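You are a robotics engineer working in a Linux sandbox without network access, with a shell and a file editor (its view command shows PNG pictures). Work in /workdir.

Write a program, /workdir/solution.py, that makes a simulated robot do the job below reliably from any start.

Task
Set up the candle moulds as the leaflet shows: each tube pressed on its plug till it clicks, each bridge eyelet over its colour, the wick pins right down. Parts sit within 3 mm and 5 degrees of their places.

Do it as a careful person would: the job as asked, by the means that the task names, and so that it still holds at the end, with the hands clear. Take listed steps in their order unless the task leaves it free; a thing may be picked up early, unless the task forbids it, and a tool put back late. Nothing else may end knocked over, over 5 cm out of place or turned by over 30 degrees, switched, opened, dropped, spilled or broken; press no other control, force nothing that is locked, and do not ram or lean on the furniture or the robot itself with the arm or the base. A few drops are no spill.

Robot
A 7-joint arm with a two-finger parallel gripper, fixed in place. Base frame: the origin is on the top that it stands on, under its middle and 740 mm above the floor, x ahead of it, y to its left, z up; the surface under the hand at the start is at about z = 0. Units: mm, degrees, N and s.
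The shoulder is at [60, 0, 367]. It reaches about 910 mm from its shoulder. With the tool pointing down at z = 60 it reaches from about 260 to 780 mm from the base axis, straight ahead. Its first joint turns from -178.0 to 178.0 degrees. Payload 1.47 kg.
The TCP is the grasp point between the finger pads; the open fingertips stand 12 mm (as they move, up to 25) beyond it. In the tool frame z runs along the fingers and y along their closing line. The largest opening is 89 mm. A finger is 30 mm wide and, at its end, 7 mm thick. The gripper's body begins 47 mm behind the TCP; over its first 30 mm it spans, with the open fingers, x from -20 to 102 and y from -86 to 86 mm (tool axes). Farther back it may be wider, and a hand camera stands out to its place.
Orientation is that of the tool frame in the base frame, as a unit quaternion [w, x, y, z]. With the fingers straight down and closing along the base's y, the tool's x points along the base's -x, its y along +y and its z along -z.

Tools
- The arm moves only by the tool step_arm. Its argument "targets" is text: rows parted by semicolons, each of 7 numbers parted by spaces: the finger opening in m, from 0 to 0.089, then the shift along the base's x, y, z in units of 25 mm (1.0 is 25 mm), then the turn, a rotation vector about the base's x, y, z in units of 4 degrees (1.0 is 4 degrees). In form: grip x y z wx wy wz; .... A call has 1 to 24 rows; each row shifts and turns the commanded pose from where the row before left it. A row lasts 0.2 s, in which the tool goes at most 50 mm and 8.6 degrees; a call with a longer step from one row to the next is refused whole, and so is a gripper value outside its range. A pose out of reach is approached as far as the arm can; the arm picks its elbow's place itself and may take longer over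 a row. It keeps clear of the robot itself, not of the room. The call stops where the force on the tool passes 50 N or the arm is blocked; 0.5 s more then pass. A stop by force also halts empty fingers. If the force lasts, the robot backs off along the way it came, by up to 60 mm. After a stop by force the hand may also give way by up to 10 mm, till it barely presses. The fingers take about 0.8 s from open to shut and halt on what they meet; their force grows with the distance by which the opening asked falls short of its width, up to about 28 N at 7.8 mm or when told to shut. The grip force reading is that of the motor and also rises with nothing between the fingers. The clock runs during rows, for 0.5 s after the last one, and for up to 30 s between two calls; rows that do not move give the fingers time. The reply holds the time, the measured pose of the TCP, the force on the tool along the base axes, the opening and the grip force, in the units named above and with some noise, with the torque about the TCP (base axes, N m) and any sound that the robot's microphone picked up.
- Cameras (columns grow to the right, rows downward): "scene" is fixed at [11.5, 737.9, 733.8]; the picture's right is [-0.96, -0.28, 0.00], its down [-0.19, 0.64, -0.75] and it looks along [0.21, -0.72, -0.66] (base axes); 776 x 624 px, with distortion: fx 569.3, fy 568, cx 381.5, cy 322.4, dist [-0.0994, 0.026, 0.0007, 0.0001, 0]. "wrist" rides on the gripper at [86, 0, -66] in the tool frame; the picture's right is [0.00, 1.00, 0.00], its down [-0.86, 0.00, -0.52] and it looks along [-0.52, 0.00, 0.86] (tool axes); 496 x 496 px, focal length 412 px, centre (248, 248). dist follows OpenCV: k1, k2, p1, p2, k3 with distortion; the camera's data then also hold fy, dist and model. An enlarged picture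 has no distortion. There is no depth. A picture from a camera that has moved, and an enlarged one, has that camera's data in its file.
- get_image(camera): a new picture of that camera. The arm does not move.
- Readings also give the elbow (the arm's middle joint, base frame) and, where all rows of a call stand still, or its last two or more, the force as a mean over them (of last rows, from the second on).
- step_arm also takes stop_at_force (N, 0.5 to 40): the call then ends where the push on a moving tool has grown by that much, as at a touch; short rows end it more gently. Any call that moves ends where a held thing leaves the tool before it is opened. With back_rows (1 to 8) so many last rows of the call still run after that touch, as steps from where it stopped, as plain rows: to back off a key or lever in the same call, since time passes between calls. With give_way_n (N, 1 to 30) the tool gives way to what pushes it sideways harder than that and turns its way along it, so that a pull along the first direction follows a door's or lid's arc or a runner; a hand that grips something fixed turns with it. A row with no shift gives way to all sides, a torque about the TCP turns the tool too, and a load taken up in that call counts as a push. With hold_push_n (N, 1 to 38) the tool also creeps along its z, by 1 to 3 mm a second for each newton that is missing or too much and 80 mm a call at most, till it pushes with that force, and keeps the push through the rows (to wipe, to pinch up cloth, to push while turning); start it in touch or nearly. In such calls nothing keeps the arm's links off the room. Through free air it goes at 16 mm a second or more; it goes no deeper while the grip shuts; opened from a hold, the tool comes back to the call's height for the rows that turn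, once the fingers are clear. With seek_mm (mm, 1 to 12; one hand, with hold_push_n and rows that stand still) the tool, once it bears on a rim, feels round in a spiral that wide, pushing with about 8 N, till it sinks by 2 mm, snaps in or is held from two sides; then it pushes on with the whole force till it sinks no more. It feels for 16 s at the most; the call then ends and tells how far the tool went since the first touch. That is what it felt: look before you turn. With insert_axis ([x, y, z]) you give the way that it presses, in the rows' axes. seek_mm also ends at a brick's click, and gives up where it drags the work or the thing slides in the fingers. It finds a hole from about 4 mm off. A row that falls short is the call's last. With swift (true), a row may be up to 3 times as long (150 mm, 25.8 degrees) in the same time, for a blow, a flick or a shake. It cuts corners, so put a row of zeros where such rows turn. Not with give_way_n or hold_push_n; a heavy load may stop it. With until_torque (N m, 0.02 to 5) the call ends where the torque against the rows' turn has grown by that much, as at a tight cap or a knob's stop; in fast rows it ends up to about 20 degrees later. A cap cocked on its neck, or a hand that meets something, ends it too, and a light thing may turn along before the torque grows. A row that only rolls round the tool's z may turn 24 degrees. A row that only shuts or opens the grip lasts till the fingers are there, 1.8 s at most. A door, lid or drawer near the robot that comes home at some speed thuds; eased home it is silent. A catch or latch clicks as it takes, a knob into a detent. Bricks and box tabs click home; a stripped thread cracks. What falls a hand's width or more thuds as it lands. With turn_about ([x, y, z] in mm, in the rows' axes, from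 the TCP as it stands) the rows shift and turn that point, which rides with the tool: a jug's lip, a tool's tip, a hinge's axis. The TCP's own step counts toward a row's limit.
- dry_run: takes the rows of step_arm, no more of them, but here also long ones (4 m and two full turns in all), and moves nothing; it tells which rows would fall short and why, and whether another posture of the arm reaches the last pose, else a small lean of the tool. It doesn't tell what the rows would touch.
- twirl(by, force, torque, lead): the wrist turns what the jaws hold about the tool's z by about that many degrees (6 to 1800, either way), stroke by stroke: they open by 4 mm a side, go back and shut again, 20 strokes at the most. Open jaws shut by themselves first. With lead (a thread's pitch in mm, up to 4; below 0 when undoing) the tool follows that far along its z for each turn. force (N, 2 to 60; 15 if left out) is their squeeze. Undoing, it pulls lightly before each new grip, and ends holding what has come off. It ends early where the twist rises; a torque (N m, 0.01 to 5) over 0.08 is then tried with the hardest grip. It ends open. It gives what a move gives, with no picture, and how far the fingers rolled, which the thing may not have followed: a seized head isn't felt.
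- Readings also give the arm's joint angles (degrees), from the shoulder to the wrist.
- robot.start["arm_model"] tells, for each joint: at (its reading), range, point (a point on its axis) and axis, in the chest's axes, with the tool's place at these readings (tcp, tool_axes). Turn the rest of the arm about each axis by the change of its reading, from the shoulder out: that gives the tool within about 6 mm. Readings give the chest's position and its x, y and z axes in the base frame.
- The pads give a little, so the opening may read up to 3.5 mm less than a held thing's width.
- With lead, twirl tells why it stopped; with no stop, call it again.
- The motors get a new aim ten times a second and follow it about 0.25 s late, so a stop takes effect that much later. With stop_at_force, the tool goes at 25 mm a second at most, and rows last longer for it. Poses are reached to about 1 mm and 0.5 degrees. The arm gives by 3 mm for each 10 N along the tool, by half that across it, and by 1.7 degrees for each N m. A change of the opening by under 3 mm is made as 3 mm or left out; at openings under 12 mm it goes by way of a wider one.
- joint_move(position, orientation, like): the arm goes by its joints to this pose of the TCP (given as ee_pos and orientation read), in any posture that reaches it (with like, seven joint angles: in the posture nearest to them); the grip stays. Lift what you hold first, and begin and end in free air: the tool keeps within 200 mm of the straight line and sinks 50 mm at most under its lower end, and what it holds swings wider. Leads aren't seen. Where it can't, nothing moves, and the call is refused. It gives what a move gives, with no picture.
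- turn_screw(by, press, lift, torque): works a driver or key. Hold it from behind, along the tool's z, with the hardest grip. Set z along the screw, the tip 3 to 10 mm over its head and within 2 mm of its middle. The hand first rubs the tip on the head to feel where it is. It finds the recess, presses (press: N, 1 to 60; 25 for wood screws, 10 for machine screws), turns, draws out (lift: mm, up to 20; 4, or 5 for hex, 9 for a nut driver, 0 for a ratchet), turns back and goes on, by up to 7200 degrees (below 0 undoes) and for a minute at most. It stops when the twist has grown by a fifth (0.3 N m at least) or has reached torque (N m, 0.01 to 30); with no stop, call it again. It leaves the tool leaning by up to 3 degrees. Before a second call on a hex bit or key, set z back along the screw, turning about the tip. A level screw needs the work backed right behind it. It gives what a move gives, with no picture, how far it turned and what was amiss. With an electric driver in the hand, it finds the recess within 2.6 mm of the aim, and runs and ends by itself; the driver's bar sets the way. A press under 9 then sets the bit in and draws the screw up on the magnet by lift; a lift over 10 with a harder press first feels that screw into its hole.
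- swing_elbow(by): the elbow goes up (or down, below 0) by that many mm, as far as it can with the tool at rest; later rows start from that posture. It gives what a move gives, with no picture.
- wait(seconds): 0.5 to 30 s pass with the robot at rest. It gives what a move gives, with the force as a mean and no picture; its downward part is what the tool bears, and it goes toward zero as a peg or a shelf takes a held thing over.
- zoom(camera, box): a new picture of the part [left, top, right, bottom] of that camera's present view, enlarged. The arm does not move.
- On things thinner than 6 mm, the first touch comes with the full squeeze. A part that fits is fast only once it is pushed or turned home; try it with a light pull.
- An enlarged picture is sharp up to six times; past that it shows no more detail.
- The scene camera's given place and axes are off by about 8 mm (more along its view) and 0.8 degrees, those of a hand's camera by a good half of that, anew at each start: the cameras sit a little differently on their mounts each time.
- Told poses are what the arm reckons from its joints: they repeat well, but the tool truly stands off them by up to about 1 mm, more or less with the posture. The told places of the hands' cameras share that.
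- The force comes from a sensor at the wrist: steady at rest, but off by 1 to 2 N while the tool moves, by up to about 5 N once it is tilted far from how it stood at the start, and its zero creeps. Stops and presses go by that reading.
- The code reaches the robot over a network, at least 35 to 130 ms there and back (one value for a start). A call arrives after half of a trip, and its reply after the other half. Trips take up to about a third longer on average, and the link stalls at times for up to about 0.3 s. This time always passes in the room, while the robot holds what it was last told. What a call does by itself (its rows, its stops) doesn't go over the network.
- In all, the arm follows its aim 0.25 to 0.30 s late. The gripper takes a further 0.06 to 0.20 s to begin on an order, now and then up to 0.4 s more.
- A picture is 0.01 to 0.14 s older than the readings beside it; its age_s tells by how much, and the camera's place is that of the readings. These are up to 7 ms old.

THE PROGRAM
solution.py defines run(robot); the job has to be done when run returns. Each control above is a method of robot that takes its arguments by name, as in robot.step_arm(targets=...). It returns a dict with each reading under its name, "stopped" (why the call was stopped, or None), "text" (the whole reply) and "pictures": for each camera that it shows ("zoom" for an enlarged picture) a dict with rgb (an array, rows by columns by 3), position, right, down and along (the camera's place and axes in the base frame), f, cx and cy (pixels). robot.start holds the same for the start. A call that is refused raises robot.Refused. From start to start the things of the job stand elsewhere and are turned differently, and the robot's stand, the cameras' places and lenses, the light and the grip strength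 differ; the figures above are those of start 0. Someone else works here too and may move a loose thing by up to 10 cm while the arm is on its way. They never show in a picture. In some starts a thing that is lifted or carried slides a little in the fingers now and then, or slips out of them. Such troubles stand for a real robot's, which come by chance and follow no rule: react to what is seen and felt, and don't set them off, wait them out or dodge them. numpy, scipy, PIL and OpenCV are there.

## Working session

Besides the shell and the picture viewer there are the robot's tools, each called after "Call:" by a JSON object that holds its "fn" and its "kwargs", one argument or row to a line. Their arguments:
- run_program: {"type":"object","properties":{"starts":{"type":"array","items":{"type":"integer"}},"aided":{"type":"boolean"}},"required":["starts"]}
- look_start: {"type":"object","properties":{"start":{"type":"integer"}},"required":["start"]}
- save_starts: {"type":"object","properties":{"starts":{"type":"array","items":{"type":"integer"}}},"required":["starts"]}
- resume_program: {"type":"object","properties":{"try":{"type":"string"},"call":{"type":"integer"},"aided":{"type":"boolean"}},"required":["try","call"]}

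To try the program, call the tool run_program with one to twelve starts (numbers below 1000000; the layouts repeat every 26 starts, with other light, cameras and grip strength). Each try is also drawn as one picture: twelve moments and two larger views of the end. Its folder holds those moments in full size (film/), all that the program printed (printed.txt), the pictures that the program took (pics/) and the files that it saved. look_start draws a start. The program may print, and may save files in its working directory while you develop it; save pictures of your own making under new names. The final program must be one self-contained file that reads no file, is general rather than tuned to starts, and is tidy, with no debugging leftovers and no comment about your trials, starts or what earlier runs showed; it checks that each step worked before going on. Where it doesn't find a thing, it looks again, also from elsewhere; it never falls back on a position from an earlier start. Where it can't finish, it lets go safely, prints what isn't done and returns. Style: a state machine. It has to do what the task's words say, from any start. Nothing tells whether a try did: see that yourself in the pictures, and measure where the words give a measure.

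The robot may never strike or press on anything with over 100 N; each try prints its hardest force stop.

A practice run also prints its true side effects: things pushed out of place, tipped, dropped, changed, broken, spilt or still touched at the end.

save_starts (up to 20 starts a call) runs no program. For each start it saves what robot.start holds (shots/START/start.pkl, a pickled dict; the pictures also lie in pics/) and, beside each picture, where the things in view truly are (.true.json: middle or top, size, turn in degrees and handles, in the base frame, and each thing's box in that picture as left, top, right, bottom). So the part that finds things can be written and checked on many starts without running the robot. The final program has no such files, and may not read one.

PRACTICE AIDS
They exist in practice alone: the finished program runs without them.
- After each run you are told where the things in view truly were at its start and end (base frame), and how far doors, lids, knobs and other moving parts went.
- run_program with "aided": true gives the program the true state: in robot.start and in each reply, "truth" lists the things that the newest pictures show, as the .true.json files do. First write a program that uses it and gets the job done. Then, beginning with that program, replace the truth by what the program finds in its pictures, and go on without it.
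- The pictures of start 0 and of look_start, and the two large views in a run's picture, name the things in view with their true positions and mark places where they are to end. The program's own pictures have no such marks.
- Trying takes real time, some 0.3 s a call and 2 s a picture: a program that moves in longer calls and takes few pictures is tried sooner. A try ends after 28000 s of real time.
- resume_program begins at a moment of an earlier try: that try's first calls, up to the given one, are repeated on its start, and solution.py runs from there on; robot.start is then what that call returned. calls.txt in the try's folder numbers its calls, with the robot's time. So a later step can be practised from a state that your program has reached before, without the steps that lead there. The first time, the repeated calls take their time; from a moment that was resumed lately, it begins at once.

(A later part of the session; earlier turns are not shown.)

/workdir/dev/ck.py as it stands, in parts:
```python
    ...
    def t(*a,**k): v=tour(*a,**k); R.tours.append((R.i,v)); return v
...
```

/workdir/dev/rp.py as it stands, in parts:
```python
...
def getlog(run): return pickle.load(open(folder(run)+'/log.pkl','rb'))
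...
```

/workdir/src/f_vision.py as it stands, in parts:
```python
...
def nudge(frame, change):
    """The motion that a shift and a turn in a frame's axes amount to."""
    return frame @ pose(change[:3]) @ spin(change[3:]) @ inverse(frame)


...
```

```bash
cd /workdir; for s in 7 13 14 23 25; do echo $s; ls runs/029_start$s/pics | tail -2; ls -la runs/029_start$s/.link; done; python dev/tr.py 029_start2 all | sed -n 28,70p; python dev/tr.py 029_start1 all | sed -n 1,60p
```

```text
7
103_zoom.json
103_zoom.png
total 728
drwxr-xr-x 2 agent agent 4096 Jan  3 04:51 .
drwxr-xr-x 4 agent agent 4096 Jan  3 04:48 ..
-rw-r--r-- 1 agent agent 3416 Jan  1  1970 answer0
-rw-r--r-- 1 agent agent 2754 Jan  1  1970 answer1
-rw-r--r-- 1 agent agent 1648 Jan  1  1970 answer10
-rw-r--r-- 1 agent agent 2369 Jan  1  1970 answer11
-rw-r--r-- 1 agent agent 2437 Jan  1  1970 answer12
-rw-r--r-- 1 agent agent 1648 Jan  1  1970 answer13
-rw-r--r-- 1 agent agent 2375 Jan  1  1970 answer14
-rw-r--r-- 1 agent agent 2443 Jan  1  1970 answer15
-rw-r--r-- 1 agent agent 1648 Jan  1  1970 answer16
-rw-r--r-- 1 agent agent 2778 Jan  1  1970 answer17
-rw-r--r-- 1 agent agent 2848 Jan  1  1970 answer18
-rw-r--r-- 1 agent agent 2059 Jan  1  1970 answer19
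-rw-r--r-- 1 agent agent 2365 Jan  1  1970 answer2
-rw-r--r-- 1 agent agent 2137 Jan  1  1970 answer20
-rw-r--r-- 1 agent agent 2137 Jan  1  1970 answer21
-rw-r--r-- 1 agent agent 2137 Jan  1  1970 answer22
-rw-r--r-- 1 agent agent 2137 Jan  1  1970 answer23
-rw-r--r-- 1 agent agent 3096 Jan  1  1970 answer24
-rw-r--r-- 1 agent agent 3162 Jan  1  1970 answer25
-rw-r--r-- 1 agent agent 2361 Jan  1  1970 answer26
-rw-r--r-- 1 agent agent 2439 Jan  1  1970 answer27
-rw-r--r-- 1 agent agent 2439 Jan  1  1970 answer28
-rw-r--r-- 1 agent agent 2439 Jan  1  1970 answer29
-rw-r--r-- 1 agent agent 2429 Jan  1  1970 answer3
-rw-r--r-- 1 agent agent 2439 Jan  1  1970 answer30
-rw-r--r-- 1 agent agent 2804 Jan  1  1970 answer31
-rw-r--r-- 1 agent agent 3133 Jan  1  1970 answer32
-rw-r--r-- 1 agent agent 3187 Jan  1  1970 answer33
-rw-r--r-- 1 agent agent 2392 Jan  1  1970 answer34
-rw-r--r-- 1 agent agent 2470 Jan  1  1970 answer35
-rw-r--r-- 1 agent agent 2470 Jan  1  1970 answer36
-rw-r--r-- 1 agent agent 2470 Jan  1  1970 answer37
-rw-r--r-- 1 agent agent 2470 Jan  1  1970 answer38
-rw-r--r-- 1 agent agent 2804 Jan  1  1970 answer39
-rw-r--r-- 1 agent agent 1648 Jan  1  1970 answer4
-rw-r--r-- 1 agent agent 2786 Jan  1  1970 answer40
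-rw-r--r-- 1 agent agent 2790 Jan  1  1970 answer41
-rw-r--r-- 1 agent agent 2910 Jan  1  1970 answer42
-rw-r--r-- 1 agent agent 2858 Jan  1  1970 answer43
-rw-r--r-- 1 agent agent 2059 Jan  1  1970 answer44
-rw-r--r-- 1 agent agent 2137 Jan  1  1970 answer45
-rw-r--r-- 1 agent agent 2137 Jan  1  1970 answer46
-rw-r--r-- 1 agent agent 2137 Jan  1  1970 answer47
-rw-r--r-- 1 agent agent 2137 Jan  1  1970 answer48
-rw-r--r-- 1 agent agent 2786 Jan  1  1970 answer49
-rw-r--r-- 1 agent agent 2355 Jan  1  1970 answer5
-rw-r--r-- 1 agent agent 2980 Jan  1  1970 answer50
-rw-r--r-- 1 agent agent 3050 Jan  1  1970 answer51
-rw-r--r-- 1 agent agent 2257 Jan  1  1970 answer52
-rw-r--r-- 1 agent agent 2335 Jan  1  1970 answer53
-rw-r--r-- 1 agent agent 2335 Jan  1  1970 answer54
-rw-r--r-- 1 agent agent 2335 Jan  1  1970 answer55
-rw-r--r-- 1 agent agent 2335 Jan  1  1970 answer56
-rw-r--r-- 1 agent agent 3104 Jan  1  1970 answer57
-rw-r--r-- 1 agent agent 2838 Jan  1  1970 answer58
-rw-r--r-- 1 agent agent 3324 Jan  1  1970 answer59
-rw-r--r-- 1 agent agent 2429 Jan  1  1970 answer6
-rw-r--r-- 1 agent agent 3392 Jan  1  1970 answer60
-rw-r--r-- 1 agent agent 2595 Jan  1  1970 answer61
-rw-r--r-- 1 agent agent 2673 Jan  1  1970 answer62
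-rw-r--r-- 1 agent agent 2673 Jan  1  1970 answer63
-rw-r--r-- 1 agent agent 2673 Jan  1  1970 answer64
-rw-r--r-- 1 agent agent 2673 Jan  1  1970 answer65
-rw-r--r-- 1 agent agent 2858 Jan  1  1970 answer66
-rw-r--r-- 1 agent agent 2978 Jan  1  1970 answer67
-rw-r--r-- 1 agent agent 3084 Jan  1  1970 answer68
-rw-r--r-- 1 agent agent 3154 Jan  1  1970 answer69
-rw-r--r-- 1 agent agent 1648 Jan  1  1970 answer7
-rw-r--r-- 1 agent agent 2361 Jan  1  1970 answer70
-rw-r--r-- 1 agent agent 2439 Jan  1  1970 answer71
-rw-r--r-- 1 agent agent 2439 Jan  1  1970 answer72
-rw-r--r-- 1 agent agent 2439 Jan  1  1970 answer73
-rw-r--r-- 1 agent agent 2439 Jan  1  1970 answer74
-rw-r--r-- 1 agent agent 2944 Jan  1  1970 answer75
-rw-r--r-- 1 agent agent 3014 Jan  1  1970 answer76
-rw-r--r-- 1 agent agent 2223 Jan  1  1970 answer77
-rw-r--r-- 1 agent agent 2301 Jan  1  1970 answer78
-rw-r--r-- 1 agent agent 2301 Jan  1  1970 answer79
-rw-r--r-- 1 agent agent 2361 Jan  1  1970 answer8
-rw-r--r-- 1 agent agent 2301 Jan  1  1970 answer80
-rw-r--r-- 1 agent agent 2301 Jan  1  1970 answer81
-rw-r--r-- 1 agent agent 3086 Jan  1  1970 answer82
-rw-r--r-- 1 agent agent 2800 Jan  1  1970 answer83
-rw-r--r-- 1 agent agent 2858 Jan  1  1970 answer84
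-rw-r--r-- 1 agent agent 2059 Jan  1  1970 answer85
-rw-r--r-- 1 agent agent 2137 Jan  1  1970 answer86
-rw-r--r-- 1 agent agent 2137 Jan  1  1970 answer87
-rw-r--r-- 1 agent agent 2137 Jan  1  1970 answer88
-rw-r--r-- 1 agent agent 2137 Jan  1  1970 answer89
-rw-r--r-- 1 agent agent 2429 Jan  1  1970 answer9
-rw-r--r-- 1 agent agent  227 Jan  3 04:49 call1
-rw-r--r-- 1 agent agent   65 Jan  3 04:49 call10
-rw-r--r-- 1 agent agent  356 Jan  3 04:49 call11
-rw-r--r-- 1 agent agent   57 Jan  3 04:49 call12
-rw-r--r-- 1 agent agent   65 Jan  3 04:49 call13
-rw-r--r-- 1 agent agent  355 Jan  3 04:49 call14
-rw-r--r-- 1 agent agent   57 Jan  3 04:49 call15
-rw-r--r-- 1 agent agent   65 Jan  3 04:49 call16
-rw-r--r-- 1 agent agent  356 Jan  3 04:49 call17
-rw-r--r-- 1 agent agent   57 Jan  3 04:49 call18
-rw-r--r-- 1 agent agent   65 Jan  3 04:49 call19
-rw-r--r-- 1 agent agent  351 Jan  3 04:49 call2
-rw-r--r-- 1 agent agent   85 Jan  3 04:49 call20
-rw-r--r-- 1 agent agent   87 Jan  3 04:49 call21
-rw-r--r-- 1 agent agent   87 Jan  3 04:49 call22
-rw-r--r-- 1 agent agent   89 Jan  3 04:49 call23
-rw-r--r-- 1 agent agent  360 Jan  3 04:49 call24
-rw-r--r-- 1 agent agent   57 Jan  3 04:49 call25
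-rw-r--r-- 1 agent agent   65 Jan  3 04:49 call26
-rw-r--r-- 1 agent agent   85 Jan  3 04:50 call27
-rw-r--r-- 1 agent agent   87 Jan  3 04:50 call28
-rw-r--r-- 1 agent agent   87 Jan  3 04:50 call29
-rw-r--r-- 1 agent agent   57 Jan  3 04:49 call3
-rw-r--r-- 1 agent agent   89 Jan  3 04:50 call30
-rw-r--r-- 1 agent agent  355 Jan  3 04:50 call31
-rw-r--r-- 1 agent agent  351 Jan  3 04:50 call32
-rw-r--r-- 1 agent agent   57 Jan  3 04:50 call33
-rw-r--r-- 1 agent agent   65 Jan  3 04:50 call34
-rw-r--r-- 1 agent agent   85 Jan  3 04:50 call35
-rw-r--r-- 1 agent agent   87 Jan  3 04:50 call36
-rw-r--r-- 1 agent agent   87 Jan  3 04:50 call37
-rw-r--r-- 1 agent agent   89 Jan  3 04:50 call38
-rw-r--r-- 1 agent agent  369 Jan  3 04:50 call39
-rw-r--r-- 1 agent agent   65 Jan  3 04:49 call4
-rw-r--r-- 1 agent agent  370 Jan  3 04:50 call40
-rw-r--r-- 1 agent agent  373 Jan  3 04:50 call41
-rw-r--r-- 1 agent agent  295 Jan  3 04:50 call42
-rw-r--r-- 1 agent agent   57 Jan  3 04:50 call43
-rw-r--r-- 1 agent agent   65 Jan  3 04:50 call44
-rw-r--r-- 1 agent agent   85 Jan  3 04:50 call45
-rw-r--r-- 1 agent agent   87 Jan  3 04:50 call46
-rw-r--r-- 1 agent agent   87 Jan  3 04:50 call47
-rw-r--r-- 1 agent agent   89 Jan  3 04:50 call48
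-rw-r--r-- 1 agent agent  357 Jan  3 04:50 call49
-rw-r--r-- 1 agent agent  355 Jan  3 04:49 call5
-rw-r--r-- 1 agent agent  351 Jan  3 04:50 call50
-rw-r--r-- 1 agent agent   57 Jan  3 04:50 call51
-rw-r--r-- 1 agent agent   65 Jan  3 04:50 call52
-rw-r--r-- 1 agent agent   85 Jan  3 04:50 call53
-rw-r--r-- 1 agent agent   87 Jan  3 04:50 call54
-rw-r--r-- 1 agent agent   87 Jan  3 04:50 call55
-rw-r--r-- 1 agent agent   89 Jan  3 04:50 call56
-rw-r--r-- 1 agent agent  286 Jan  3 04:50 call57
-rw-r--r-- 1 agent agent  365 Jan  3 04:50 call58
-rw-r--r-- 1 agent agent  358 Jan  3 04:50 call59
-rw-r--r-- 1 agent agent   57 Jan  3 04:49 call6
-rw-r--r-- 1 agent agent   57 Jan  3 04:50 call60
-rw-r--r-- 1 agent agent   65 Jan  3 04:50 call61
-rw-r--r-- 1 agent agent   85 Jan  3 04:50 call62
-rw-r--r-- 1 agent agent   87 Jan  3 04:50 call63
-rw-r--r-- 1 agent agent   87 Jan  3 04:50 call64
-rw-r--r-- 1 agent agent   89 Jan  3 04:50 call65
-rw-r--r-- 1 agent agent  372 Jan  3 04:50 call66
-rw-r--r-- 1 agent agent  370 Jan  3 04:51 call67
-rw-r--r-- 1 agent agent  355 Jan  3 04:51 call68
-rw-r--r-- 1 agent agent   57 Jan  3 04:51 call69
-rw-r--r-- 1 agent agent   65 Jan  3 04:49 call7
-rw-r--r-- 1 agent agent   65 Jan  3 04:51 call70
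-rw-r--r-- 1 agent agent   85 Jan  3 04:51 call71
-rw-r--r-- 1 agent agent   87 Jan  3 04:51 call72
-rw-r--r-- 1 agent agent   87 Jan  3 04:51 call73
-rw-r--r-- 1 agent agent   89 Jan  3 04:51 call74
-rw-r--r-- 1 agent agent  353 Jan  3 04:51 call75
-rw-r--r-- 1 agent agent   57 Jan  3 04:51 call76
-rw-r--r-- 1 agent agent   65 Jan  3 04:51 call77
-rw-r--r-- 1 agent agent   85 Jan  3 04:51 call78
-rw-r--r-- 1 agent agent   87 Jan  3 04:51 call79
-rw-r--r-- 1 agent agent  352 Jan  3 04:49 call8
-rw-r--r-- 1 agent agent   87 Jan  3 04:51 call80
-rw-r--r-- 1 agent agent   89 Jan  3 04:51 call81
-rw-r--r-- 1 agent agent  357 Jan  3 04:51 call82
-rw-r--r-- 1 agent agent  369 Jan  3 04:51 call83
-rw-r--r-- 1 agent agent   57 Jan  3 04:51 call84
-rw-r--r-- 1 agent agent   65 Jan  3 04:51 call85
-rw-r--r-- 1 agent agent   85 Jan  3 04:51 call86
-rw-r--r-- 1 agent agent   87 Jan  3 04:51 call87
-rw-r--r-- 1 agent agent   87 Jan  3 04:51 call88
-rw-r--r-- 1 agent agent   89 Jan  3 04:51 call89
-rw-r--r-- 1 agent agent   57 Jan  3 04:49 call9
-rw-r--r-- 1 agent agent    5 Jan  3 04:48 pid
-rw-r--r-- 1 agent agent    0 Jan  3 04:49 up
13
106_zoom.json
106_zoom.png
total 752
drwxr-xr-x 2 agent agent 4096 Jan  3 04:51 .
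drwxr-xr-x 4 agent agent 4096 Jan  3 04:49 ..
-rw-r--r-- 1 agent agent 3250 Jan  1  1970 answer0
-rw-r--r-- 1 agent agent 2473 Jan  1  1970 answer1
-rw-r--r-- 1 agent agent 2439 Jan  1  1970 answer10
-rw-r--r-- 1 agent agent 1654 Jan  1  1970 answer11
-rw-r--r-- 1 agent agent 2369 Jan  1  1970 answer12
-rw-r--r-- 1 agent agent 2441 Jan  1  1970 answer13
-rw-r--r-- 1 agent agent 1654 Jan  1  1970 answer14
-rw-r--r-- 1 agent agent 2383 Jan  1  1970 answer15
-rw-r--r-- 1 agent agent 2451 Jan  1  1970 answer16
-rw-r--r-- 1 agent agent 1654 Jan  1  1970 answer17
-rw-r--r-- 1 agent agent 2540 Jan  1  1970 answer18
-rw-r--r-- 1 agent agent 2799 Jan  1  1970 answer19
-rw-r--r-- 1 agent agent 2395 Jan  1  1970 answer2
-rw-r--r-- 1 agent agent 2867 Jan  1  1970 answer20
-rw-r--r-- 1 agent agent 2066 Jan  1  1970 answer21
-rw-r--r-- 1 agent agent 2144 Jan  1  1970 answer22
-rw-r--r-- 1 agent agent 2144 Jan  1  1970 answer23
-rw-r--r-- 1 agent agent 2144 Jan  1  1970 answer24
-rw-r--r-- 1 agent agent 2144 Jan  1  1970 answer25
-rw-r--r-- 1 agent agent 2809 Jan  1  1970 answer26
-rw-r--r-- 1 agent agent 2863 Jan  1  1970 answer27
-rw-r--r-- 1 agent agent 2066 Jan  1  1970 answer28
-rw-r--r-- 1 agent agent 2144 Jan  1  1970 answer29
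-rw-r--r-- 1 agent agent 2391 Jan  1  1970 answer3
-rw-r--r-- 1 agent agent 2144 Jan  1  1970 answer30
-rw-r--r-- 1 agent agent 2144 Jan  1  1970 answer31
-rw-r--r-- 1 agent agent 2144 Jan  1  1970 answer32
-rw-r--r-- 1 agent agent 2789 Jan  1  1970 answer33
-rw-r--r-- 1 agent agent 2785 Jan  1  1970 answer34
-rw-r--r-- 1 agent agent 2859 Jan  1  1970 answer35
-rw-r--r-- 1 agent agent 2066 Jan  1  1970 answer36
-rw-r--r-- 1 agent agent 2144 Jan  1  1970 answer37
-rw-r--r-- 1 agent agent 2144 Jan  1  1970 answer38
-rw-r--r-- 1 agent agent 2144 Jan  1  1970 answer39
-rw-r--r-- 1 agent agent 2447 Jan  1  1970 answer4
-rw-r--r-- 1 agent agent 2144 Jan  1  1970 answer40
-rw-r--r-- 1 agent agent 2909 Jan  1  1970 answer41
-rw-r--r-- 1 agent agent 3107 Jan  1  1970 answer42
-rw-r--r-- 1 agent agent 3111 Jan  1  1970 answer43
-rw-r--r-- 1 agent agent 3173 Jan  1  1970 answer44
-rw-r--r-- 1 agent agent 2368 Jan  1  1970 answer45
-rw-r--r-- 1 agent agent 2446 Jan  1  1970 answer46
-rw-r--r-- 1 agent agent 2446 Jan  1  1970 answer47
-rw-r--r-- 1 agent agent 2446 Jan  1  1970 answer48
-rw-r--r-- 1 agent agent 2446 Jan  1  1970 answer49
-rw-r--r-- 1 agent agent 1654 Jan  1  1970 answer5
-rw-r--r-- 1 agent agent 2779 Jan  1  1970 answer50
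-rw-r--r-- 1 agent agent 2799 Jan  1  1970 answer51
-rw-r--r-- 1 agent agent 2539 Jan  1  1970 answer52
-rw-r--r-- 1 agent agent 2591 Jan  1  1970 answer53
-rw-r--r-- 1 agent agent 1792 Jan  1  1970 answer54
-rw-r--r-- 1 agent agent 1870 Jan  1  1970 answer55
-rw-r--r-- 1 agent agent 1870 Jan  1  1970 answer56
-rw-r--r-- 1 agent agent 1870 Jan  1  1970 answer57
-rw-r--r-- 1 agent agent 1870 Jan  1  1970 answer58
-rw-r--r-- 1 agent agent 2997 Jan  1  1970 answer59
-rw-r--r-- 1 agent agent 2369 Jan  1  1970 answer6
-rw-r--r-- 1 agent agent 3067 Jan  1  1970 answer60
-rw-r--r-- 1 agent agent 2264 Jan  1  1970 answer61
-rw-r--r-- 1 agent agent 2342 Jan  1  1970 answer62
-rw-r--r-- 1 agent agent 2342 Jan  1  1970 answer63
-rw-r--r-- 1 agent agent 2342 Jan  1  1970 answer64
-rw-r--r-- 1 agent agent 2342 Jan  1  1970 answer65
-rw-r--r-- 1 agent agent 2667 Jan  1  1970 answer66
-rw-r--r-- 1 agent agent 3087 Jan  1  1970 answer67
-rw-r--r-- 1 agent agent 3155 Jan  1  1970 answer68
-rw-r--r-- 1 agent agent 2368 Jan  1  1970 answer69
-rw-r--r-- 1 agent agent 2441 Jan  1  1970 answer7
-rw-r--r-- 1 agent agent 2446 Jan  1  1970 answer70
-rw-r--r-- 1 agent agent 2446 Jan  1  1970 answer71
-rw-r--r-- 1 agent agent 2446 Jan  1  1970 answer72
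-rw-r--r-- 1 agent agent 2446 Jan  1  1970 answer73
-rw-r--r-- 1 agent agent 3089 Jan  1  1970 answer74
-rw-r--r-- 1 agent agent 2649 Jan  1  1970 answer75
-rw-r--r-- 1 agent agent 2715 Jan  1  1970 answer76
-rw-r--r-- 1 agent agent 1928 Jan  1  1970 answer77
-rw-r--r-- 1 agent agent 2006 Jan  1  1970 answer78
-rw-r--r-- 1 agent agent 2006 Jan  1  1970 answer79
-rw-r--r-- 1 agent agent 1654 Jan  1  1970 answer8
-rw-r--r-- 1 agent agent 2006 Jan  1  1970 answer80
-rw-r--r-- 1 agent agent 2006 Jan  1  1970 answer81
-rw-r--r-- 1 agent agent 3107 Jan  1  1970 answer82
-rw-r--r-- 1 agent agent 2946 Jan  1  1970 answer83
-rw-r--r-- 1 agent agent 2956 Jan  1  1970 answer84
-rw-r--r-- 1 agent agent 2956 Jan  1  1970 answer85
-rw-r--r-- 1 agent agent 3074 Jan  1  1970 answer86
-rw-r--r-- 1 agent agent 3018 Jan  1  1970 answer87
-rw-r--r-- 1 agent agent 2229 Jan  1  1970 answer88
-rw-r--r-- 1 agent agent 2307 Jan  1  1970 answer89
-rw-r--r-- 1 agent agent 2369 Jan  1  1970 answer9
-rw-r--r-- 1 agent agent 2307 Jan  1  1970 answer90
-rw-r--r-- 1 agent agent 2307 Jan  1  1970 answer91
-rw-r--r-- 1 agent agent 2307 Jan  1  1970 answer92
-rw-r--r-- 1 agent agent  227 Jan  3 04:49 call1
-rw-r--r-- 1 agent agent   57 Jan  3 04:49 call10
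-rw-r--r-- 1 agent agent   65 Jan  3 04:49 call11
-rw-r--r-- 1 agent agent  355 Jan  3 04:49 call12
-rw-r--r-- 1 agent agent   57 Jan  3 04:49 call13
-rw-r--r-- 1 agent agent   65 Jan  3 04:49 call14
-rw-r--r-- 1 agent agent  351 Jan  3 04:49 call15
-rw-r--r-- 1 agent agent   57 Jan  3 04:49 call16
-rw-r--r-- 1 agent agent   65 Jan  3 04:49 call17
-rw-r--r-- 1 agent agent  362 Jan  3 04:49 call18
-rw-r--r-- 1 agent agent  358 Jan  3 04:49 call19
-rw-r--r-- 1 agent agent  361 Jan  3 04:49 call2
-rw-r--r-- 1 agent agent   57 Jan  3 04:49 call20
-rw-r--r-- 1 agent agent   65 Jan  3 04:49 call21
-rw-r--r-- 1 agent agent   85 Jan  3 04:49 call22
< truncated lines 302-750 >
...- 1 agent agent  352 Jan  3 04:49 call9
-rw-r--r-- 1 agent agent    5 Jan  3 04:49 pid
-rw-r--r-- 1 agent agent    0 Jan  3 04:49 up
25
104_zoom.json
104_zoom.png
total 728
drwxr-xr-x 2 agent agent 4096 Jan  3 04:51 .
drwxr-xr-x 4 agent agent 4096 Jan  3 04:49 ..
-rw-r--r-- 1 agent agent 3430 Jan  1  1970 answer0
-rw-r--r-- 1 agent agent 2620 Jan  1  1970 answer1
-rw-r--r-- 1 agent agent 2416 Jan  1  1970 answer10
-rw-r--r-- 1 agent agent 1643 Jan  1  1970 answer11
-rw-r--r-- 1 agent agent 2352 Jan  1  1970 answer12
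-rw-r--r-- 1 agent agent 2422 Jan  1  1970 answer13
-rw-r--r-- 1 agent agent 1643 Jan  1  1970 answer14
-rw-r--r-- 1 agent agent 2368 Jan  1  1970 answer15
-rw-r--r-- 1 agent agent 2426 Jan  1  1970 answer16
-rw-r--r-- 1 agent agent 1643 Jan  1  1970 answer17
-rw-r--r-- 1 agent agent 2768 Jan  1  1970 answer18
-rw-r--r-- 1 agent agent 2838 Jan  1  1970 answer19
-rw-r--r-- 1 agent agent 2506 Jan  1  1970 answer2
-rw-r--r-- 1 agent agent 2053 Jan  1  1970 answer20
-rw-r--r-- 1 agent agent 2131 Jan  1  1970 answer21
-rw-r--r-- 1 agent agent 2131 Jan  1  1970 answer22
-rw-r--r-- 1 agent agent 2131 Jan  1  1970 answer23
-rw-r--r-- 1 agent agent 2131 Jan  1  1970 answer24
-rw-r--r-- 1 agent agent 3085 Jan  1  1970 answer25
-rw-r--r-- 1 agent agent 3147 Jan  1  1970 answer26
-rw-r--r-- 1 agent agent 2356 Jan  1  1970 answer27
-rw-r--r-- 1 agent agent 2434 Jan  1  1970 answer28
-rw-r--r-- 1 agent agent 2434 Jan  1  1970 answer29
-rw-r--r-- 1 agent agent 2362 Jan  1  1970 answer3
-rw-r--r-- 1 agent agent 2434 Jan  1  1970 answer30
-rw-r--r-- 1 agent agent 2434 Jan  1  1970 answer31
-rw-r--r-- 1 agent agent 2776 Jan  1  1970 answer32
-rw-r--r-- 1 agent agent 2986 Jan  1  1970 answer33
-rw-r--r-- 1 agent agent 3038 Jan  1  1970 answer34
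-rw-r--r-- 1 agent agent 2251 Jan  1  1970 answer35
-rw-r--r-- 1 agent agent 2329 Jan  1  1970 answer36
-rw-r--r-- 1 agent agent 2329 Jan  1  1970 answer37
-rw-r--r-- 1 agent agent 2329 Jan  1  1970 answer38
-rw-r--r-- 1 agent agent 2329 Jan  1  1970 answer39
-rw-r--r-- 1 agent agent 2430 Jan  1  1970 answer4
-rw-r--r-- 1 agent agent 2782 Jan  1  1970 answer40
-rw-r--r-- 1 agent agent 2772 Jan  1  1970 answer41
-rw-r--r-- 1 agent agent 2892 Jan  1  1970 answer42
-rw-r--r-- 1 agent agent 2848 Jan  1  1970 answer43
-rw-r--r-- 1 agent agent 2053 Jan  1  1970 answer44
-rw-r--r-- 1 agent agent 2131 Jan  1  1970 answer45
-rw-r--r-- 1 agent agent 2131 Jan  1  1970 answer46
-rw-r--r-- 1 agent agent 2131 Jan  1  1970 answer47
-rw-r--r-- 1 agent agent 2131 Jan  1  1970 answer48
-rw-r--r-- 1 agent agent 2645 Jan  1  1970 answer49
-rw-r--r-- 1 agent agent 1643 Jan  1  1970 answer5
-rw-r--r-- 1 agent agent 2713 Jan  1  1970 answer50
-rw-r--r-- 1 agent agent 1918 Jan  1  1970 answer51
-rw-r--r-- 1 agent agent 1996 Jan  1  1970 answer52
-rw-r--r-- 1 agent agent 1996 Jan  1  1970 answer53
-rw-r--r-- 1 agent agent 1996 Jan  1  1970 answer54
-rw-r--r-- 1 agent agent 1996 Jan  1  1970 answer55
-rw-r--r-- 1 agent agent 2986 Jan  1  1970 answer56
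-rw-r--r-- 1 agent agent 2996 Jan  1  1970 answer57
-rw-r--r-- 1 agent agent 3050 Jan  1  1970 answer58
-rw-r--r-- 1 agent agent 2251 Jan  1  1970 answer59
-rw-r--r-- 1 agent agent 2352 Jan  1  1970 answer6
-rw-r--r-- 1 agent agent 2329 Jan  1  1970 answer60
-rw-r--r-- 1 agent agent 2329 Jan  1  1970 answer61
-rw-r--r-- 1 agent agent 2329 Jan  1  1970 answer62
-rw-r--r-- 1 agent agent 2329 Jan  1  1970 answer63
-rw-r--r-- 1 agent agent 2766 Jan  1  1970 answer64
-rw-r--r-- 1 agent agent 2951 Jan  1  1970 answer65
-rw-r--r-- 1 agent agent 3055 Jan  1  1970 answer66
-rw-r--r-- 1 agent agent 2995 Jan  1  1970 answer67
-rw-r--r-- 1 agent agent 2218 Jan  1  1970 answer68
-rw-r--r-- 1 agent agent 2296 Jan  1  1970 answer69
-rw-r--r-- 1 agent agent 2418 Jan  1  1970 answer7
-rw-r--r-- 1 agent agent 2296 Jan  1  1970 answer70
-rw-r--r-- 1 agent agent 2296 Jan  1  1970 answer71
-rw-r--r-- 1 agent agent 2296 Jan  1  1970 answer72
-rw-r--r-- 1 agent agent 2655 Jan  1  1970 answer73
-rw-r--r-- 1 agent agent 3004 Jan  1  1970 answer74
-rw-r--r-- 1 agent agent 2213 Jan  1  1970 answer75
-rw-r--r-- 1 agent agent 2291 Jan  1  1970 answer76
-rw-r--r-- 1 agent agent 2291 Jan  1  1970 answer77
-rw-r--r-- 1 agent agent 2291 Jan  1  1970 answer78
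-rw-r--r-- 1 agent agent 2291 Jan  1  1970 answer79
-rw-r--r-- 1 agent agent 1643 Jan  1  1970 answer8
-rw-r--r-- 1 agent agent 2755 Jan  1  1970 answer80
-rw-r--r-- 1 agent agent 2768 Jan  1  1970 answer81
-rw-r--r-- 1 agent agent 2631 Jan  1  1970 answer82
-rw-r--r-- 1 agent agent 2900 Jan  1  1970 answer83
-rw-r--r-- 1 agent agent 2842 Jan  1  1970 answer84
-rw-r--r-- 1 agent agent 2053 Jan  1  1970 answer85
-rw-r--r-- 1 agent agent 2131 Jan  1  1970 answer86
-rw-r--r-- 1 agent agent 2131 Jan  1  1970 answer87
-rw-r--r-- 1 agent agent 2131 Jan  1  1970 answer88
-rw-r--r-- 1 agent agent 2131 Jan  1  1970 answer89
-rw-r--r-- 1 agent agent 2350 Jan  1  1970 answer9
-rw-r--r-- 1 agent agent  339 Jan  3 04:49 call1
-rw-r--r-- 1 agent agent   57 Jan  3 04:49 call10
-rw-r--r-- 1 agent agent   65 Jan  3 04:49 call11
-rw-r--r-- 1 agent agent  356 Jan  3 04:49 call12
-rw-r--r-- 1 agent agent   57 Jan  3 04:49 call13
-rw-r--r-- 1 agent agent   65 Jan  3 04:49 call14
-rw-r--r-- 1 agent agent  355 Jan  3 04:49 call15
-rw-r--r-- 1 agent agent   57 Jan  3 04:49 call16
-rw-r--r-- 1 agent agent   65 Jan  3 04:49 call17
-rw-r--r-- 1 agent agent  369 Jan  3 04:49 call18
-rw-r--r-- 1 agent agent   57 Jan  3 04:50 call19
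-rw-r--r-- 1 agent agent  354 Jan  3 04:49 call2
-rw-r--r-- 1 agent agent   65 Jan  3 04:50 call20
-rw-r--r-- 1 agent agent   85 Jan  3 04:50 call21
-rw-r--r-- 1 agent agent   87 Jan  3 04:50 call22
-rw-r--r-- 1 agent agent   87 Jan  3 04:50 call23
-rw-r--r-- 1 agent agent   89 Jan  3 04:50 call24
-rw-r--r-- 1 agent agent  355 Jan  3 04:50 call25
-rw-r--r-- 1 agent agent   57 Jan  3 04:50 call26
-rw-r--r-- 1 agent agent   65 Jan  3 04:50 call27
-rw-r--r-- 1 agent agent   85 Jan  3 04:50 call28
-rw-r--r-- 1 agent agent   87 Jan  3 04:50 call29
-rw-r--r-- 1 agent agent  351 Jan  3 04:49 call3
-rw-r--r-- 1 agent agent   87 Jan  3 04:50 call30
-rw-r--r-- 1 agent agent   89 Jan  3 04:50 call31
-rw-r--r-- 1 agent agent  356 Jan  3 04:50 call32
-rw-r--r-- 1 agent agent  347 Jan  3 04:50 call33
-rw-r--r-- 1 agent agent   57 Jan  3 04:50 call34
-rw-r--r-- 1 agent agent   65 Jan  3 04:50 call35
-rw-r--r-- 1 agent agent   85 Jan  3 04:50 call36
-rw-r--r-- 1 agent agent   87 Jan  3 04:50 call37
-rw-r--r-- 1 agent agent   87 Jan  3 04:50 call38
-rw-r--r-- 1 agent agent   89 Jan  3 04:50 call39
-rw-r--r-- 1 agent agent   57 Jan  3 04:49 call4
-rw-r--r-- 1 agent agent  365 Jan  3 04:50 call40
-rw-r--r-- 1 agent agent  373 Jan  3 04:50 call41
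-rw-r--r-- 1 agent agent  295 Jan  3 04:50 call42
-rw-r--r-- 1 agent agent   57 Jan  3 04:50 call43
-rw-r--r-- 1 agent agent   65 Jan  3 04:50 call44
-rw-r--r-- 1 agent agent   85 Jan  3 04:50 call45
-rw-r--r-- 1 agent agent   87 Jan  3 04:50 call46
-rw-r--r-- 1 agent agent   87 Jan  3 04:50 call47
-rw-r--r-- 1 agent agent   89 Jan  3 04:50 call48
-rw-r--r-- 1 agent agent  358 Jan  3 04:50 call49
-rw-r--r-- 1 agent agent   65 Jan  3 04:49 call5
-rw-r--r-- 1 agent agent   57 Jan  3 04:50 call50
-rw-r--r-- 1 agent agent   65 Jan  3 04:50 call51
-rw-r--r-- 1 agent agent   85 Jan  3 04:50 call52
-rw-r--r-- 1 agent agent   87 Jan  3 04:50 call53
-rw-r--r-- 1 agent agent   87 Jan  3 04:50 call54
-rw-r--r-- 1 agent agent   89 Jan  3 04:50 call55
-rw-r--r-- 1 agent agent  370 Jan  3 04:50 call56
-rw-r--r-- 1 agent agent  371 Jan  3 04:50 call57
-rw-r--r-- 1 agent agent   57 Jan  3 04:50 call58
-rw-r--r-- 1 agent agent   65 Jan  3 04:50 call59
-rw-r--r-- 1 agent agent  355 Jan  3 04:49 call6
-rw-r--r-- 1 agent agent   85 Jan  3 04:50 call60
-rw-r--r-- 1 agent agent   87 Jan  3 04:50 call61
-rw-r--r-- 1 agent agent   87 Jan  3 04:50 call62
-rw-r--r-- 1 agent agent   89 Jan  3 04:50 call63
-rw-r--r-- 1 agent agent  368 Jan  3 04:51 call64
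-rw-r--r-- 1 agent agent  362 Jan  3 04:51 call65
-rw-r--r-- 1 agent agent  347 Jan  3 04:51 call66
-rw-r--r-- 1 agent agent   57 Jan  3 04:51 call67
-rw-r--r-- 1 agent agent   65 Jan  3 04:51 call68
-rw-r--r-- 1 agent agent   85 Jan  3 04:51 call69
-rw-r--r-- 1 agent agent   57 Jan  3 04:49 call7
-rw-r--r-- 1 agent agent   87 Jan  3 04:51 call70
-rw-r--r-- 1 agent agent   87 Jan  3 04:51 call71
-rw-r--r-- 1 agent agent   89 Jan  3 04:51 call72
-rw-r--r-- 1 agent agent  356 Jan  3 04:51 call73
-rw-r--r-- 1 agent agent   57 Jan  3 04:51 call74
-rw-r--r-- 1 agent agent   65 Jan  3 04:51 call75
-rw-r--r-- 1 agent agent   85 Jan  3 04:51 call76
-rw-r--r-- 1 agent agent   87 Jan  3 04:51 call77
-rw-r--r-- 1 agent agent   87 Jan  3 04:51 call78
-rw-r--r-- 1 agent agent   89 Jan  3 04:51 call79
-rw-r--r-- 1 agent agent   65 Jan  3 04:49 call8
-rw-r--r-- 1 agent agent  289 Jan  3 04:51 call80
-rw-r--r-- 1 agent agent  367 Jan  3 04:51 call81
-rw-r--r-- 1 agent agent  365 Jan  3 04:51 call82
-rw-r--r-- 1 agent agent  292 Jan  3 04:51 call83
-rw-r--r-- 1 agent agent   57 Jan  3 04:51 call84
-rw-r--r-- 1 agent agent   65 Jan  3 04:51 call85
-rw-r--r-- 1 agent agent   85 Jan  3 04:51 call86
-rw-r--r-- 1 agent agent   87 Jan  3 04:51 call87
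-rw-r--r-- 1 agent agent   87 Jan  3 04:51 call88
-rw-r--r-- 1 agent agent   89 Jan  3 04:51 call89
-rw-r--r-- 1 agent agent  352 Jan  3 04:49 call9
-rw-r--r-- 1 agent agent    5 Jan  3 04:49 pid
-rw-r--r-- 1 agent agent    0 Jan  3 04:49 up
264 444s carry red tube [0.91 d[-0.8,-0.4,-0.2] r0.0]
285 444s aim red tube [0.77 d[1.5,0.7,0.8] r1.9]
286 459s put red tube h=3.4 calls=9
295 464s let_go red tube [0.96 d[-0.7,-1.0,1.7] r0.1]
298 484s finish_part red tube [0.97 d[-0.2,-0.2,0.4] r0.2]
  !306 heard snap F=[-0.3, -1.1, 2.0]
310 495s reach yellow tub [0.95 d[-0.1,0.0,-0.1] r0.2] [0.96 d[-0.3,-0.3,-0.2] r0.2]
316 519s take yellow tub open=39.4 lean=15
327 539s carry yellow tub [0.91 d[0.1,-0.7,0.1] r0.0]
338 539s aim yellow tub [0.96 d[0.5,-0.0,0.3] r0.1]
339 551s put yellow tub h=1.9 calls=6
345 555s let_go yellow tub [0.97 d[-0.1,0.0,2.2] r0.2]
348 580s finish_part yellow tub [0.96 d[0.1,-0.5,0.6] r0.2]
  !359 heard snap F=[-0.5, -3.4, 5.1]
363 595s reach teal tube [0.59 d[0.6,1.2,3.2] r0.5] [0.32 d[0.7,1.8,8.4] r0.7]
372 610s reach teal tube TROUBLE the teal tube is not where it should be [0.00 d[-1.3,-2.5,28.5] r2.6] [0.00 d[6.9,-8.8,33.0] r4.2]
    ~372 stout mould  [309, 401, 43]->[310, 395, 44] tilt 2 hand 49 (371)
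380 615s get_free teal tube
382 642s search teal tube
408 669s reach teal tube [0.95 d[-0.1,0.5,-0.1] r0.0]
418 688s take teal tube open=47.6 lean=15
426 712s carry teal tube [0.92 d[0.4,-0.7,-0.3] r0.0]
439 712s aim teal tube [0.91 d[0.2,0.5,0.4] r0.4]
440 727s put teal tube h=1.8 calls=9
449 731s let_go teal tube [0.93 d[-0.2,-0.8,2.1] r0.2]
452 762s finish_part teal tube TROUBLE the teal tube did not click [0.22 d[1.0,2.6,-1.0] r1.3] [0.95 d[-0.2,2.2,5.1] r10.0]
    ~465 stout mould  [245, 24, 70]->[243, 32, 73] tilt 11 hand 39 (464)
469 769s get_free teal tube
472 781s reach teal tube [0.97 d[0.4,0.6,0.0] r0.2]
480 804s take teal tube open=47.6 lean=20
491 811s carry teal tube [0.89 d[0.2,-1.0,-0.3] r0.1]
496 811s aim teal tube [0.92 d[0.6,-0.2,0.2] r0.2]
497 826s put teal tube h=2.3 calls=9
506 830s let_go teal tube [0.98 d[-0.1,0.1,2.0] r0.2]
509 863s finish_part teal tube TROUBLE the teal tube is not where it should be [0.20 d[1.3,0.3,0.6] r0.4] [0.30 d[10.9,7.1,-0.8] r1.5] [0.29 d[-0.7,2.5,0.4] r3.8] [0.34 d[-3.0,2.6,-3.8] r10.
    ~522 stout mould  [245, 24, 70]->[236, 13, 71] tilt 18 hand 38 (521)
526 870s get_free teal tube
529 1081s search teal tube
685 1452s search teal tube
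966 1853s search teal tube
1255 1904s search pin for th TROUBLE Traceback (most recent call last):
  File "solution.py", line 2154, in g
    try: return f()
== 029_start1
1 19s survey
17 55s calibrate  mount [0.8, -0.8, 4.2] [-0.14 -0.02 -0.34] stand [320.9, -258.0] -91.3
53 92s take_stock  missing []
92 106s reach teal tube TROUBLE the teal tube is not where it should be [0.94 d[-0.5,0.4,0.2] r0.3]
101 112s get_free teal tube
103 141s search teal tube
129 162s reach teal tube [0.98 d[0.2,0.2,0.6] r0.1]
137 184s take teal tube park open=47.7 lean=47
    ~145 slim mould t [188, 53, 24]->[190, 51, 24] tilt 90 hand 214 (144)
    ~145 middle mould [282, 46, 28]->[280, 43, 28] tilt 90 hand 120 (144)
147 214s carry teal tube
169 214s aim teal tube [0.96 d[-0.0,0.0,-0.1] r0.2]
170 228s put teal tube h=0.6 calls=9
179 233s let_go teal tube [0.94 d[0.3,0.2,0.6] r0.0]
182 250s reach teal plug [0.95 d[-0.1,0.3,0.2] r0.1]
193 272s take teal plug open=50.7 lean=1
204 294s carry teal plug [0.94 d[0.5,-0.3,0.7] r0.0]
218 294s aim teal plug [0.76 d[0.5,0.6,-0.1] r0.3]
219 309s put teal plug h=0.0 calls=9
228 313s let_go teal plug [0.93 d[0.5,-0.8,0.4] r0.1]
231 313s finish_part teal plug
231 330s reach yellow plu [0.95 d[0.0,0.6,0.0] r0.2] [0.91 d[-1.7,-3.0,0.1] r0.1]
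242 352s take yellow plu open=42.8 lean=0
253 371s carry yellow plu [0.90 d[0.0,0.1,0.1] r0.1]
265 371s aim yellow plu [0.89 d[0.2,0.1,0.8] r0.5]
266 378s put yellow plu h=0.1 calls=3
269 382s let_go yellow plu [0.96 d[0.6,-0.1,0.5] r0.1]
272 382s finish_part yellow plu
272 397s reach red plug [0.95 d[-0.1,0.5,-0.0] r0.4] [0.93 d[1.5,-2.1,0.5] r0.6] [0.68 d[-1.7,2.1,-0.2] r0.5] [0.36 d[-6.0,4.7,-0.6] r0.5]
283 409s take red plug open=51.1 lean=1 TROUBLE the arm did not reach its pose
289 413s get_free red plug
291 449s search red plug
318 478s reach red plug [0.96 d[-0.5,-0.1,-0.2] r0.5] [0.95 d[-0.3,0.4,0.0] r0.6] [0.95 d[-0.1,0.1,0.7] r0.2]
328 503s take red plug open=34.8 lean=1
339 539s carry red plug [0.88 d[0.1,-0.2,0.1] r0.1]
364 539s aim red plug [0.87 d[-0.1,0.4,-0.4] r0.1]
365 551s put red plug h=-0.1 calls=7
372 556s let_go red plug [0.97 d[0.9,-0.7,0.5] r0.3]
375 556s finish_part red plug
375 574s reach teal tube [0.94 d[-0.4,-0.3,-0.2] r0.1]
385 592s take teal tube open=47.7 lean=0
393 625s carry teal tube [0.96 d[-0.2,-0.0,-0.0] r0.1]
413 625s aim teal tube [0.98 d[0.3,0.1,-0.0] r0.1]
414 636s put teal tube h=1.9 calls=6
420 640s let_go teal tube [0.96 d[0.3,0.3,1.8] r0.1]
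423 665s finish_part teal tube [0.97 d[0.4,0.2,0.5] r0.2]
  !434 heard snap F=[-0.2, 0.4, 0.2]
438 679s reach yellow tub [0.98 d[0.5,0.3,-0.6] r0.3] [0.00 d[9345.1,26938.9,365.8] r0.9] [0.00 d[9370.9,26795.6,43.3] r1.9]
448 702s take yellow tub open=39.1 lean=30
459 742s carry yellow tub [0.92 d[-0.1,-0.1,-0.1] r0.0]
483 742s aim yellow tub [0.96 d[-0.1,0.4,0.2] r0.4]
484 758s put yellow tub h=1.7 calls=9
493 761s let_go yellow tub [0.98 d[0.5,0.4,1.8] r0.2]
496 787s finish_part yellow tub [0.98 d[0.4,-0.2,0.5] r0.2]
  !507 heard snap F=[-0.2, 0.3, 1.9]
511 804s reach red tube TROUBLE the red tube is not where it should be [0.00 d[9648.8,26814.0,717.9] r2.0] [0.00 d[9909.4,26431.1,474.5] r2.9]
521 809s get_free red tube
523 840s search red tube
551 856s reach red tube [0.96 d[0.1,-0.5,0.7] r0.1]
```

```bash
cd /workdir
cat dev/rp.py dev/ck.py; python - <<'E'
import sys; sys.path.insert(0,'dev')
from rp import *
L=getlog('029_start2')
for i in range(452,469):
    n,k,r=L[i]
    print(i,n,{a:(b if a!='targets' else b.count(';')+1) for a,b in k.items() if a not in('like','orientation','position')},r.get('ee_pos'),r.get('wrist_force'),r.get('opening'),(r.get('stopped') or '')[:30],[ (t['centre'],t['tilt']) for t in r.get('truth',[]) if t['name'].startswith('stout')])
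print(L[462][2].get('orientation'))
E
```

```text
"""replay(run, upto=None, src=None) re-runs a try offline with the solution.py stored in its folder (or the current src)"""
import pickle,glob,os,sys,cv2,numpy as np
np.set_printoptions(precision=2,suppress=True,linewidth=170)
class End(BaseException): pass
def folder(run): return sorted(glob.glob(f'/workdir/runs/{run}'))[-1] if '_' in run else glob.glob(f'/workdir/runs/{run}_*')[0]
def getlog(run): return pickle.load(open(folder(run)+'/log.pkl','rb'))
class Replay:
    replay=1
    class Refused(Exception): pass
    def __init__(s,run,upto):
        s.dir=folder(run); s.log=getlog(run); s.i=0; s.upto=upto; s.files={}
        files=[f for f in sorted(glob.glob(s.dir+'/pics/*.png'),key=lambda f:int(os.path.basename(f).split('_')[0])) if not os.path.basename(f).startswith('000')]
        k=0
        for i,(n,kw,r) in enumerate(s.log):
            if i and r.get('pictures'): s.files[i]=files[k] if k<len(files) else None; k+=1
        s.start=s.log[0][2]; s.start=dict(s.start,pictures={})
    def reply(s,i):
        r=dict(s.log[i][2])
        if r.get('pictures'): r['pictures']={k:dict(p,rgb=cv2.imread(s.files[i])[:,:,::-1]) for k,p in r['pictures'].items()}
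        return r
    def __getattr__(s,name):
        def f(**kw):
            s.i+=1
            if s.i>=min(len(s.log),s.upto or 1e9): raise End()
            if s.log[s.i][0]!=name: print('DIVERGED',s.i,name,s.log[s.i][0]); raise End()
            if 'refused' in s.log[s.i][2]: raise s.Refused(s.log[s.i][2]['refused'])
            return s.reply(s.i)
        return f
def replay(run,upto=None,current=False):
    G={}; src=open('/workdir/solution.py' if current else folder(run)+'/solution.py').read(); exec(compile(src,'sol','exec'),G)
    R=Replay(run,upto); job=G['Job'](R); R.job=job
    try: job.run()
    except End: pass
    return G,job,R
def truth(log,name):
    return [(i,r['time_s'],t) for i,(n,k,r) in enumerate(log) for t in r.get('truth',[]) if t['name']==name]
"""helpers for replays: compare world with truth"""
import sys; sys.path.insert(0,'/workdir/dev')
from rp import *
NAMES={'red plug':'red mould plug','yellow plug':'yellow mould plug','teal plug':'teal mould plug','red tube':'slim mould tube','yellow tube':'middle mould tube','teal tube':'stout mould tube','bridge':'pin bridge'}
def truths(log,upto):
    T={}
    for n,k,r in log[:upto+1]:
        for t in r.get('truth',[]): T[t['name']]=t
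    return T
def compare(G,job,R):
    T=truths(R.log,R.i-1)
    for p in job.parts:
        if p.name in NAMES and p.name in job.world.poses and NAMES[p.name] in T:
            at=job.world.poses[p.name]; t=T[NAMES[p.name]]
            print(p.name,(p.middle(at)-t['centre']).round(1),'tilt',round(G['angle_between'](at[:3,2],G['EZ'])),t['tilt'],t['centre'])
    for n,tn in (('stand','candle mould stand'),('tube board',)*2,('pin board',)*2,('leaflet',)*2):
        if tn in T: print(n,job.world.poses[n][:2,3].round(1),round(G['bearing'](job.world.poses[n][:3,0]),1),T[tn]['centre'],T[tn]['yaw'])
def overlay(G,v,items,scale=1,text='',gamma=.75):
    im=(255*(v.rgb[:,:,::-1]/255)**gamma).astype(np.uint8); im=cv2.resize(im,None,fx=scale,fy=scale,interpolation=cv2.INTER_CUBIC if scale>1 else cv2.INTER_AREA)
    for it in items:
        s=G['Scan'](v,it[0],it[1],1.2,it[2] if len(it)>2 else ())
        if s.count:
            ok=G['edge_equations'](s,.2)[1]>.1
            for p,o in zip(s.pixels,ok): cv2.circle(im,tuple(int(x*8) for x in (p+.5)*scale-.5),9,(0,255,0) if o else (255,0,255),-1,cv2.LINE_AA,3)
    cv2.putText(im,text,(3,14),0,.5,(0,255,255)); return im
def sheet(ims,cols=4,name='a'):
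    h=max(i.shape[0] for i in ims); w=max(i.shape[1] for i in ims)
    ims=[np.pad(i,((0,h-i.shape[0]),(0,w-i.shape[1]),(0,0))) for i in ims]
    while len(ims)%cols: ims.append(ims[0]*0)
    cv2.imwrite(f'/workdir/tmp/{name}.png',np.vstack([np.hstack(ims[i:i+cols]) for i in range(0,len(ims),cols)]))
def record(run,upto=None,current=False):
    """replay, keeping every tour's views and every see()"""
    G={}; src=open('/workdir/solution.py' if current else folder(run)+'/solution.py').read(); exec(compile(src,'sol','exec'),G)
    R=Replay(run,upto); job=G['Job'](R); R.tours=[]; R.looks=[]
    tour=job.tour; look=job.arm.look_at
    def t(*a,**k): v=tour(*a,**k); R.tours.append((R.i,v)); return v
    def l(*a,**k): v=look(*a,**k); R.looks.append((R.i,v,dict(job.world.poses),job.part)); return v
    job.tour=t; job.arm.look_at=l
    try: job.run()
    except End: pass
    return G,job,R
452 step_arm {'targets': 3} [262.7, 32.1, 151.8] [0.2, -1.2, 0.2] 40.1  [([245.0, 24.0, 70.0], 0)]
453 joint_move {} [241.3, 23.6, 156.8] [0.0, -1.5, 0.4] 40.1  [([245.0, 24.0, 70.0], 0)]
454 wait {'seconds': 1.0} [241.3, 23.5, 156.7] [0.3, -1.2, 0.1] 40.1  [([245.0, 24.0, 70.0], 0)]
455 step_arm {'targets': 2} [241.3, 23.5, 156.6] [0.4, -1.2, 0.1] 40.1  [([245.0, 24.0, 70.0], 0)]
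456 step_arm {'targets': 3} [241.4, 23.3, 157.5] [0.3, -1.0, 0.2] 40.1  [([245.0, 24.0, 70.0], 0)]
457 step_arm {'targets': 3} [241.4, 23.3, 157.5] [0.5, -1.1, 0.1] 40.1  [([245.0, 24.0, 70.0], 0)]
458 step_arm {'targets': 3} [241.4, 24.8, 156.5] [0.4, -1.1, 0.1] 40.1  [([245.0, 24.0, 70.0], 0)]
459 step_arm {'targets': 4} [241.2, 23.5, 136.7] [0.4, -1.2, 0.2] 40.1  [([245.0, 24.0, 70.0], 0)]
460 step_arm {'targets': 3} [241.1, 23.5, 136.7] [0.3, -1.1, 0.2] 40.1  [([245.0, 24.0, 70.0], 0)]
461 step_arm {'targets': 3} [242.1, 24.2, 137.7] [0.2, -1.1, 0.0] 40.1  [([245.0, 24.0, 70.0], 0)]
462 step_arm {'targets': 3} [241.2, 23.7, 136.6] [0.3, -1.2, 0.2] 40.1  [([245.0, 24.0, 70.0], 0)]
463 step_arm {'targets': 16, 'stop_at_force': 24} [246.4, 24.0, 131.2] [0.5, -0.5, 2.8] 43.2 stopped in row 12: the force o [([247.0, 24.0, 70.0], 0)]
464 step_arm {'targets': 2} [245.6, 23.2, 137.3] [0.5, -1.2, 0.3] 40.1  [([246.0, 24.0, 70.0], 0)]
465 step_arm {'targets': 20, 'stop_at_force': 39} [245.4, 23.2, 109.0] [0.3, -1.2, 0.3] 40.1  [([243.0, 32.0, 73.0], 11)]
466 step_arm {'targets': 3} [245.5, 23.3, 136.1] [0.2, -1.1, 0.1] 40.1  [([243.0, 33.0, 73.0], 10)]
467 step_arm {'targets': 3} [245.7, 23.8, 171.4] [0.3, -1.2, 0.3] 40.1  [([243.0, 33.0, 73.0], 10)]
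468 zoom {'camera': 'wrist', 'box': [149, 49, 383, 283]} None None None  [([243.0, 33.0, 73.0], 10)]
[0.0, 0.992, 0.003, -0.13]
```

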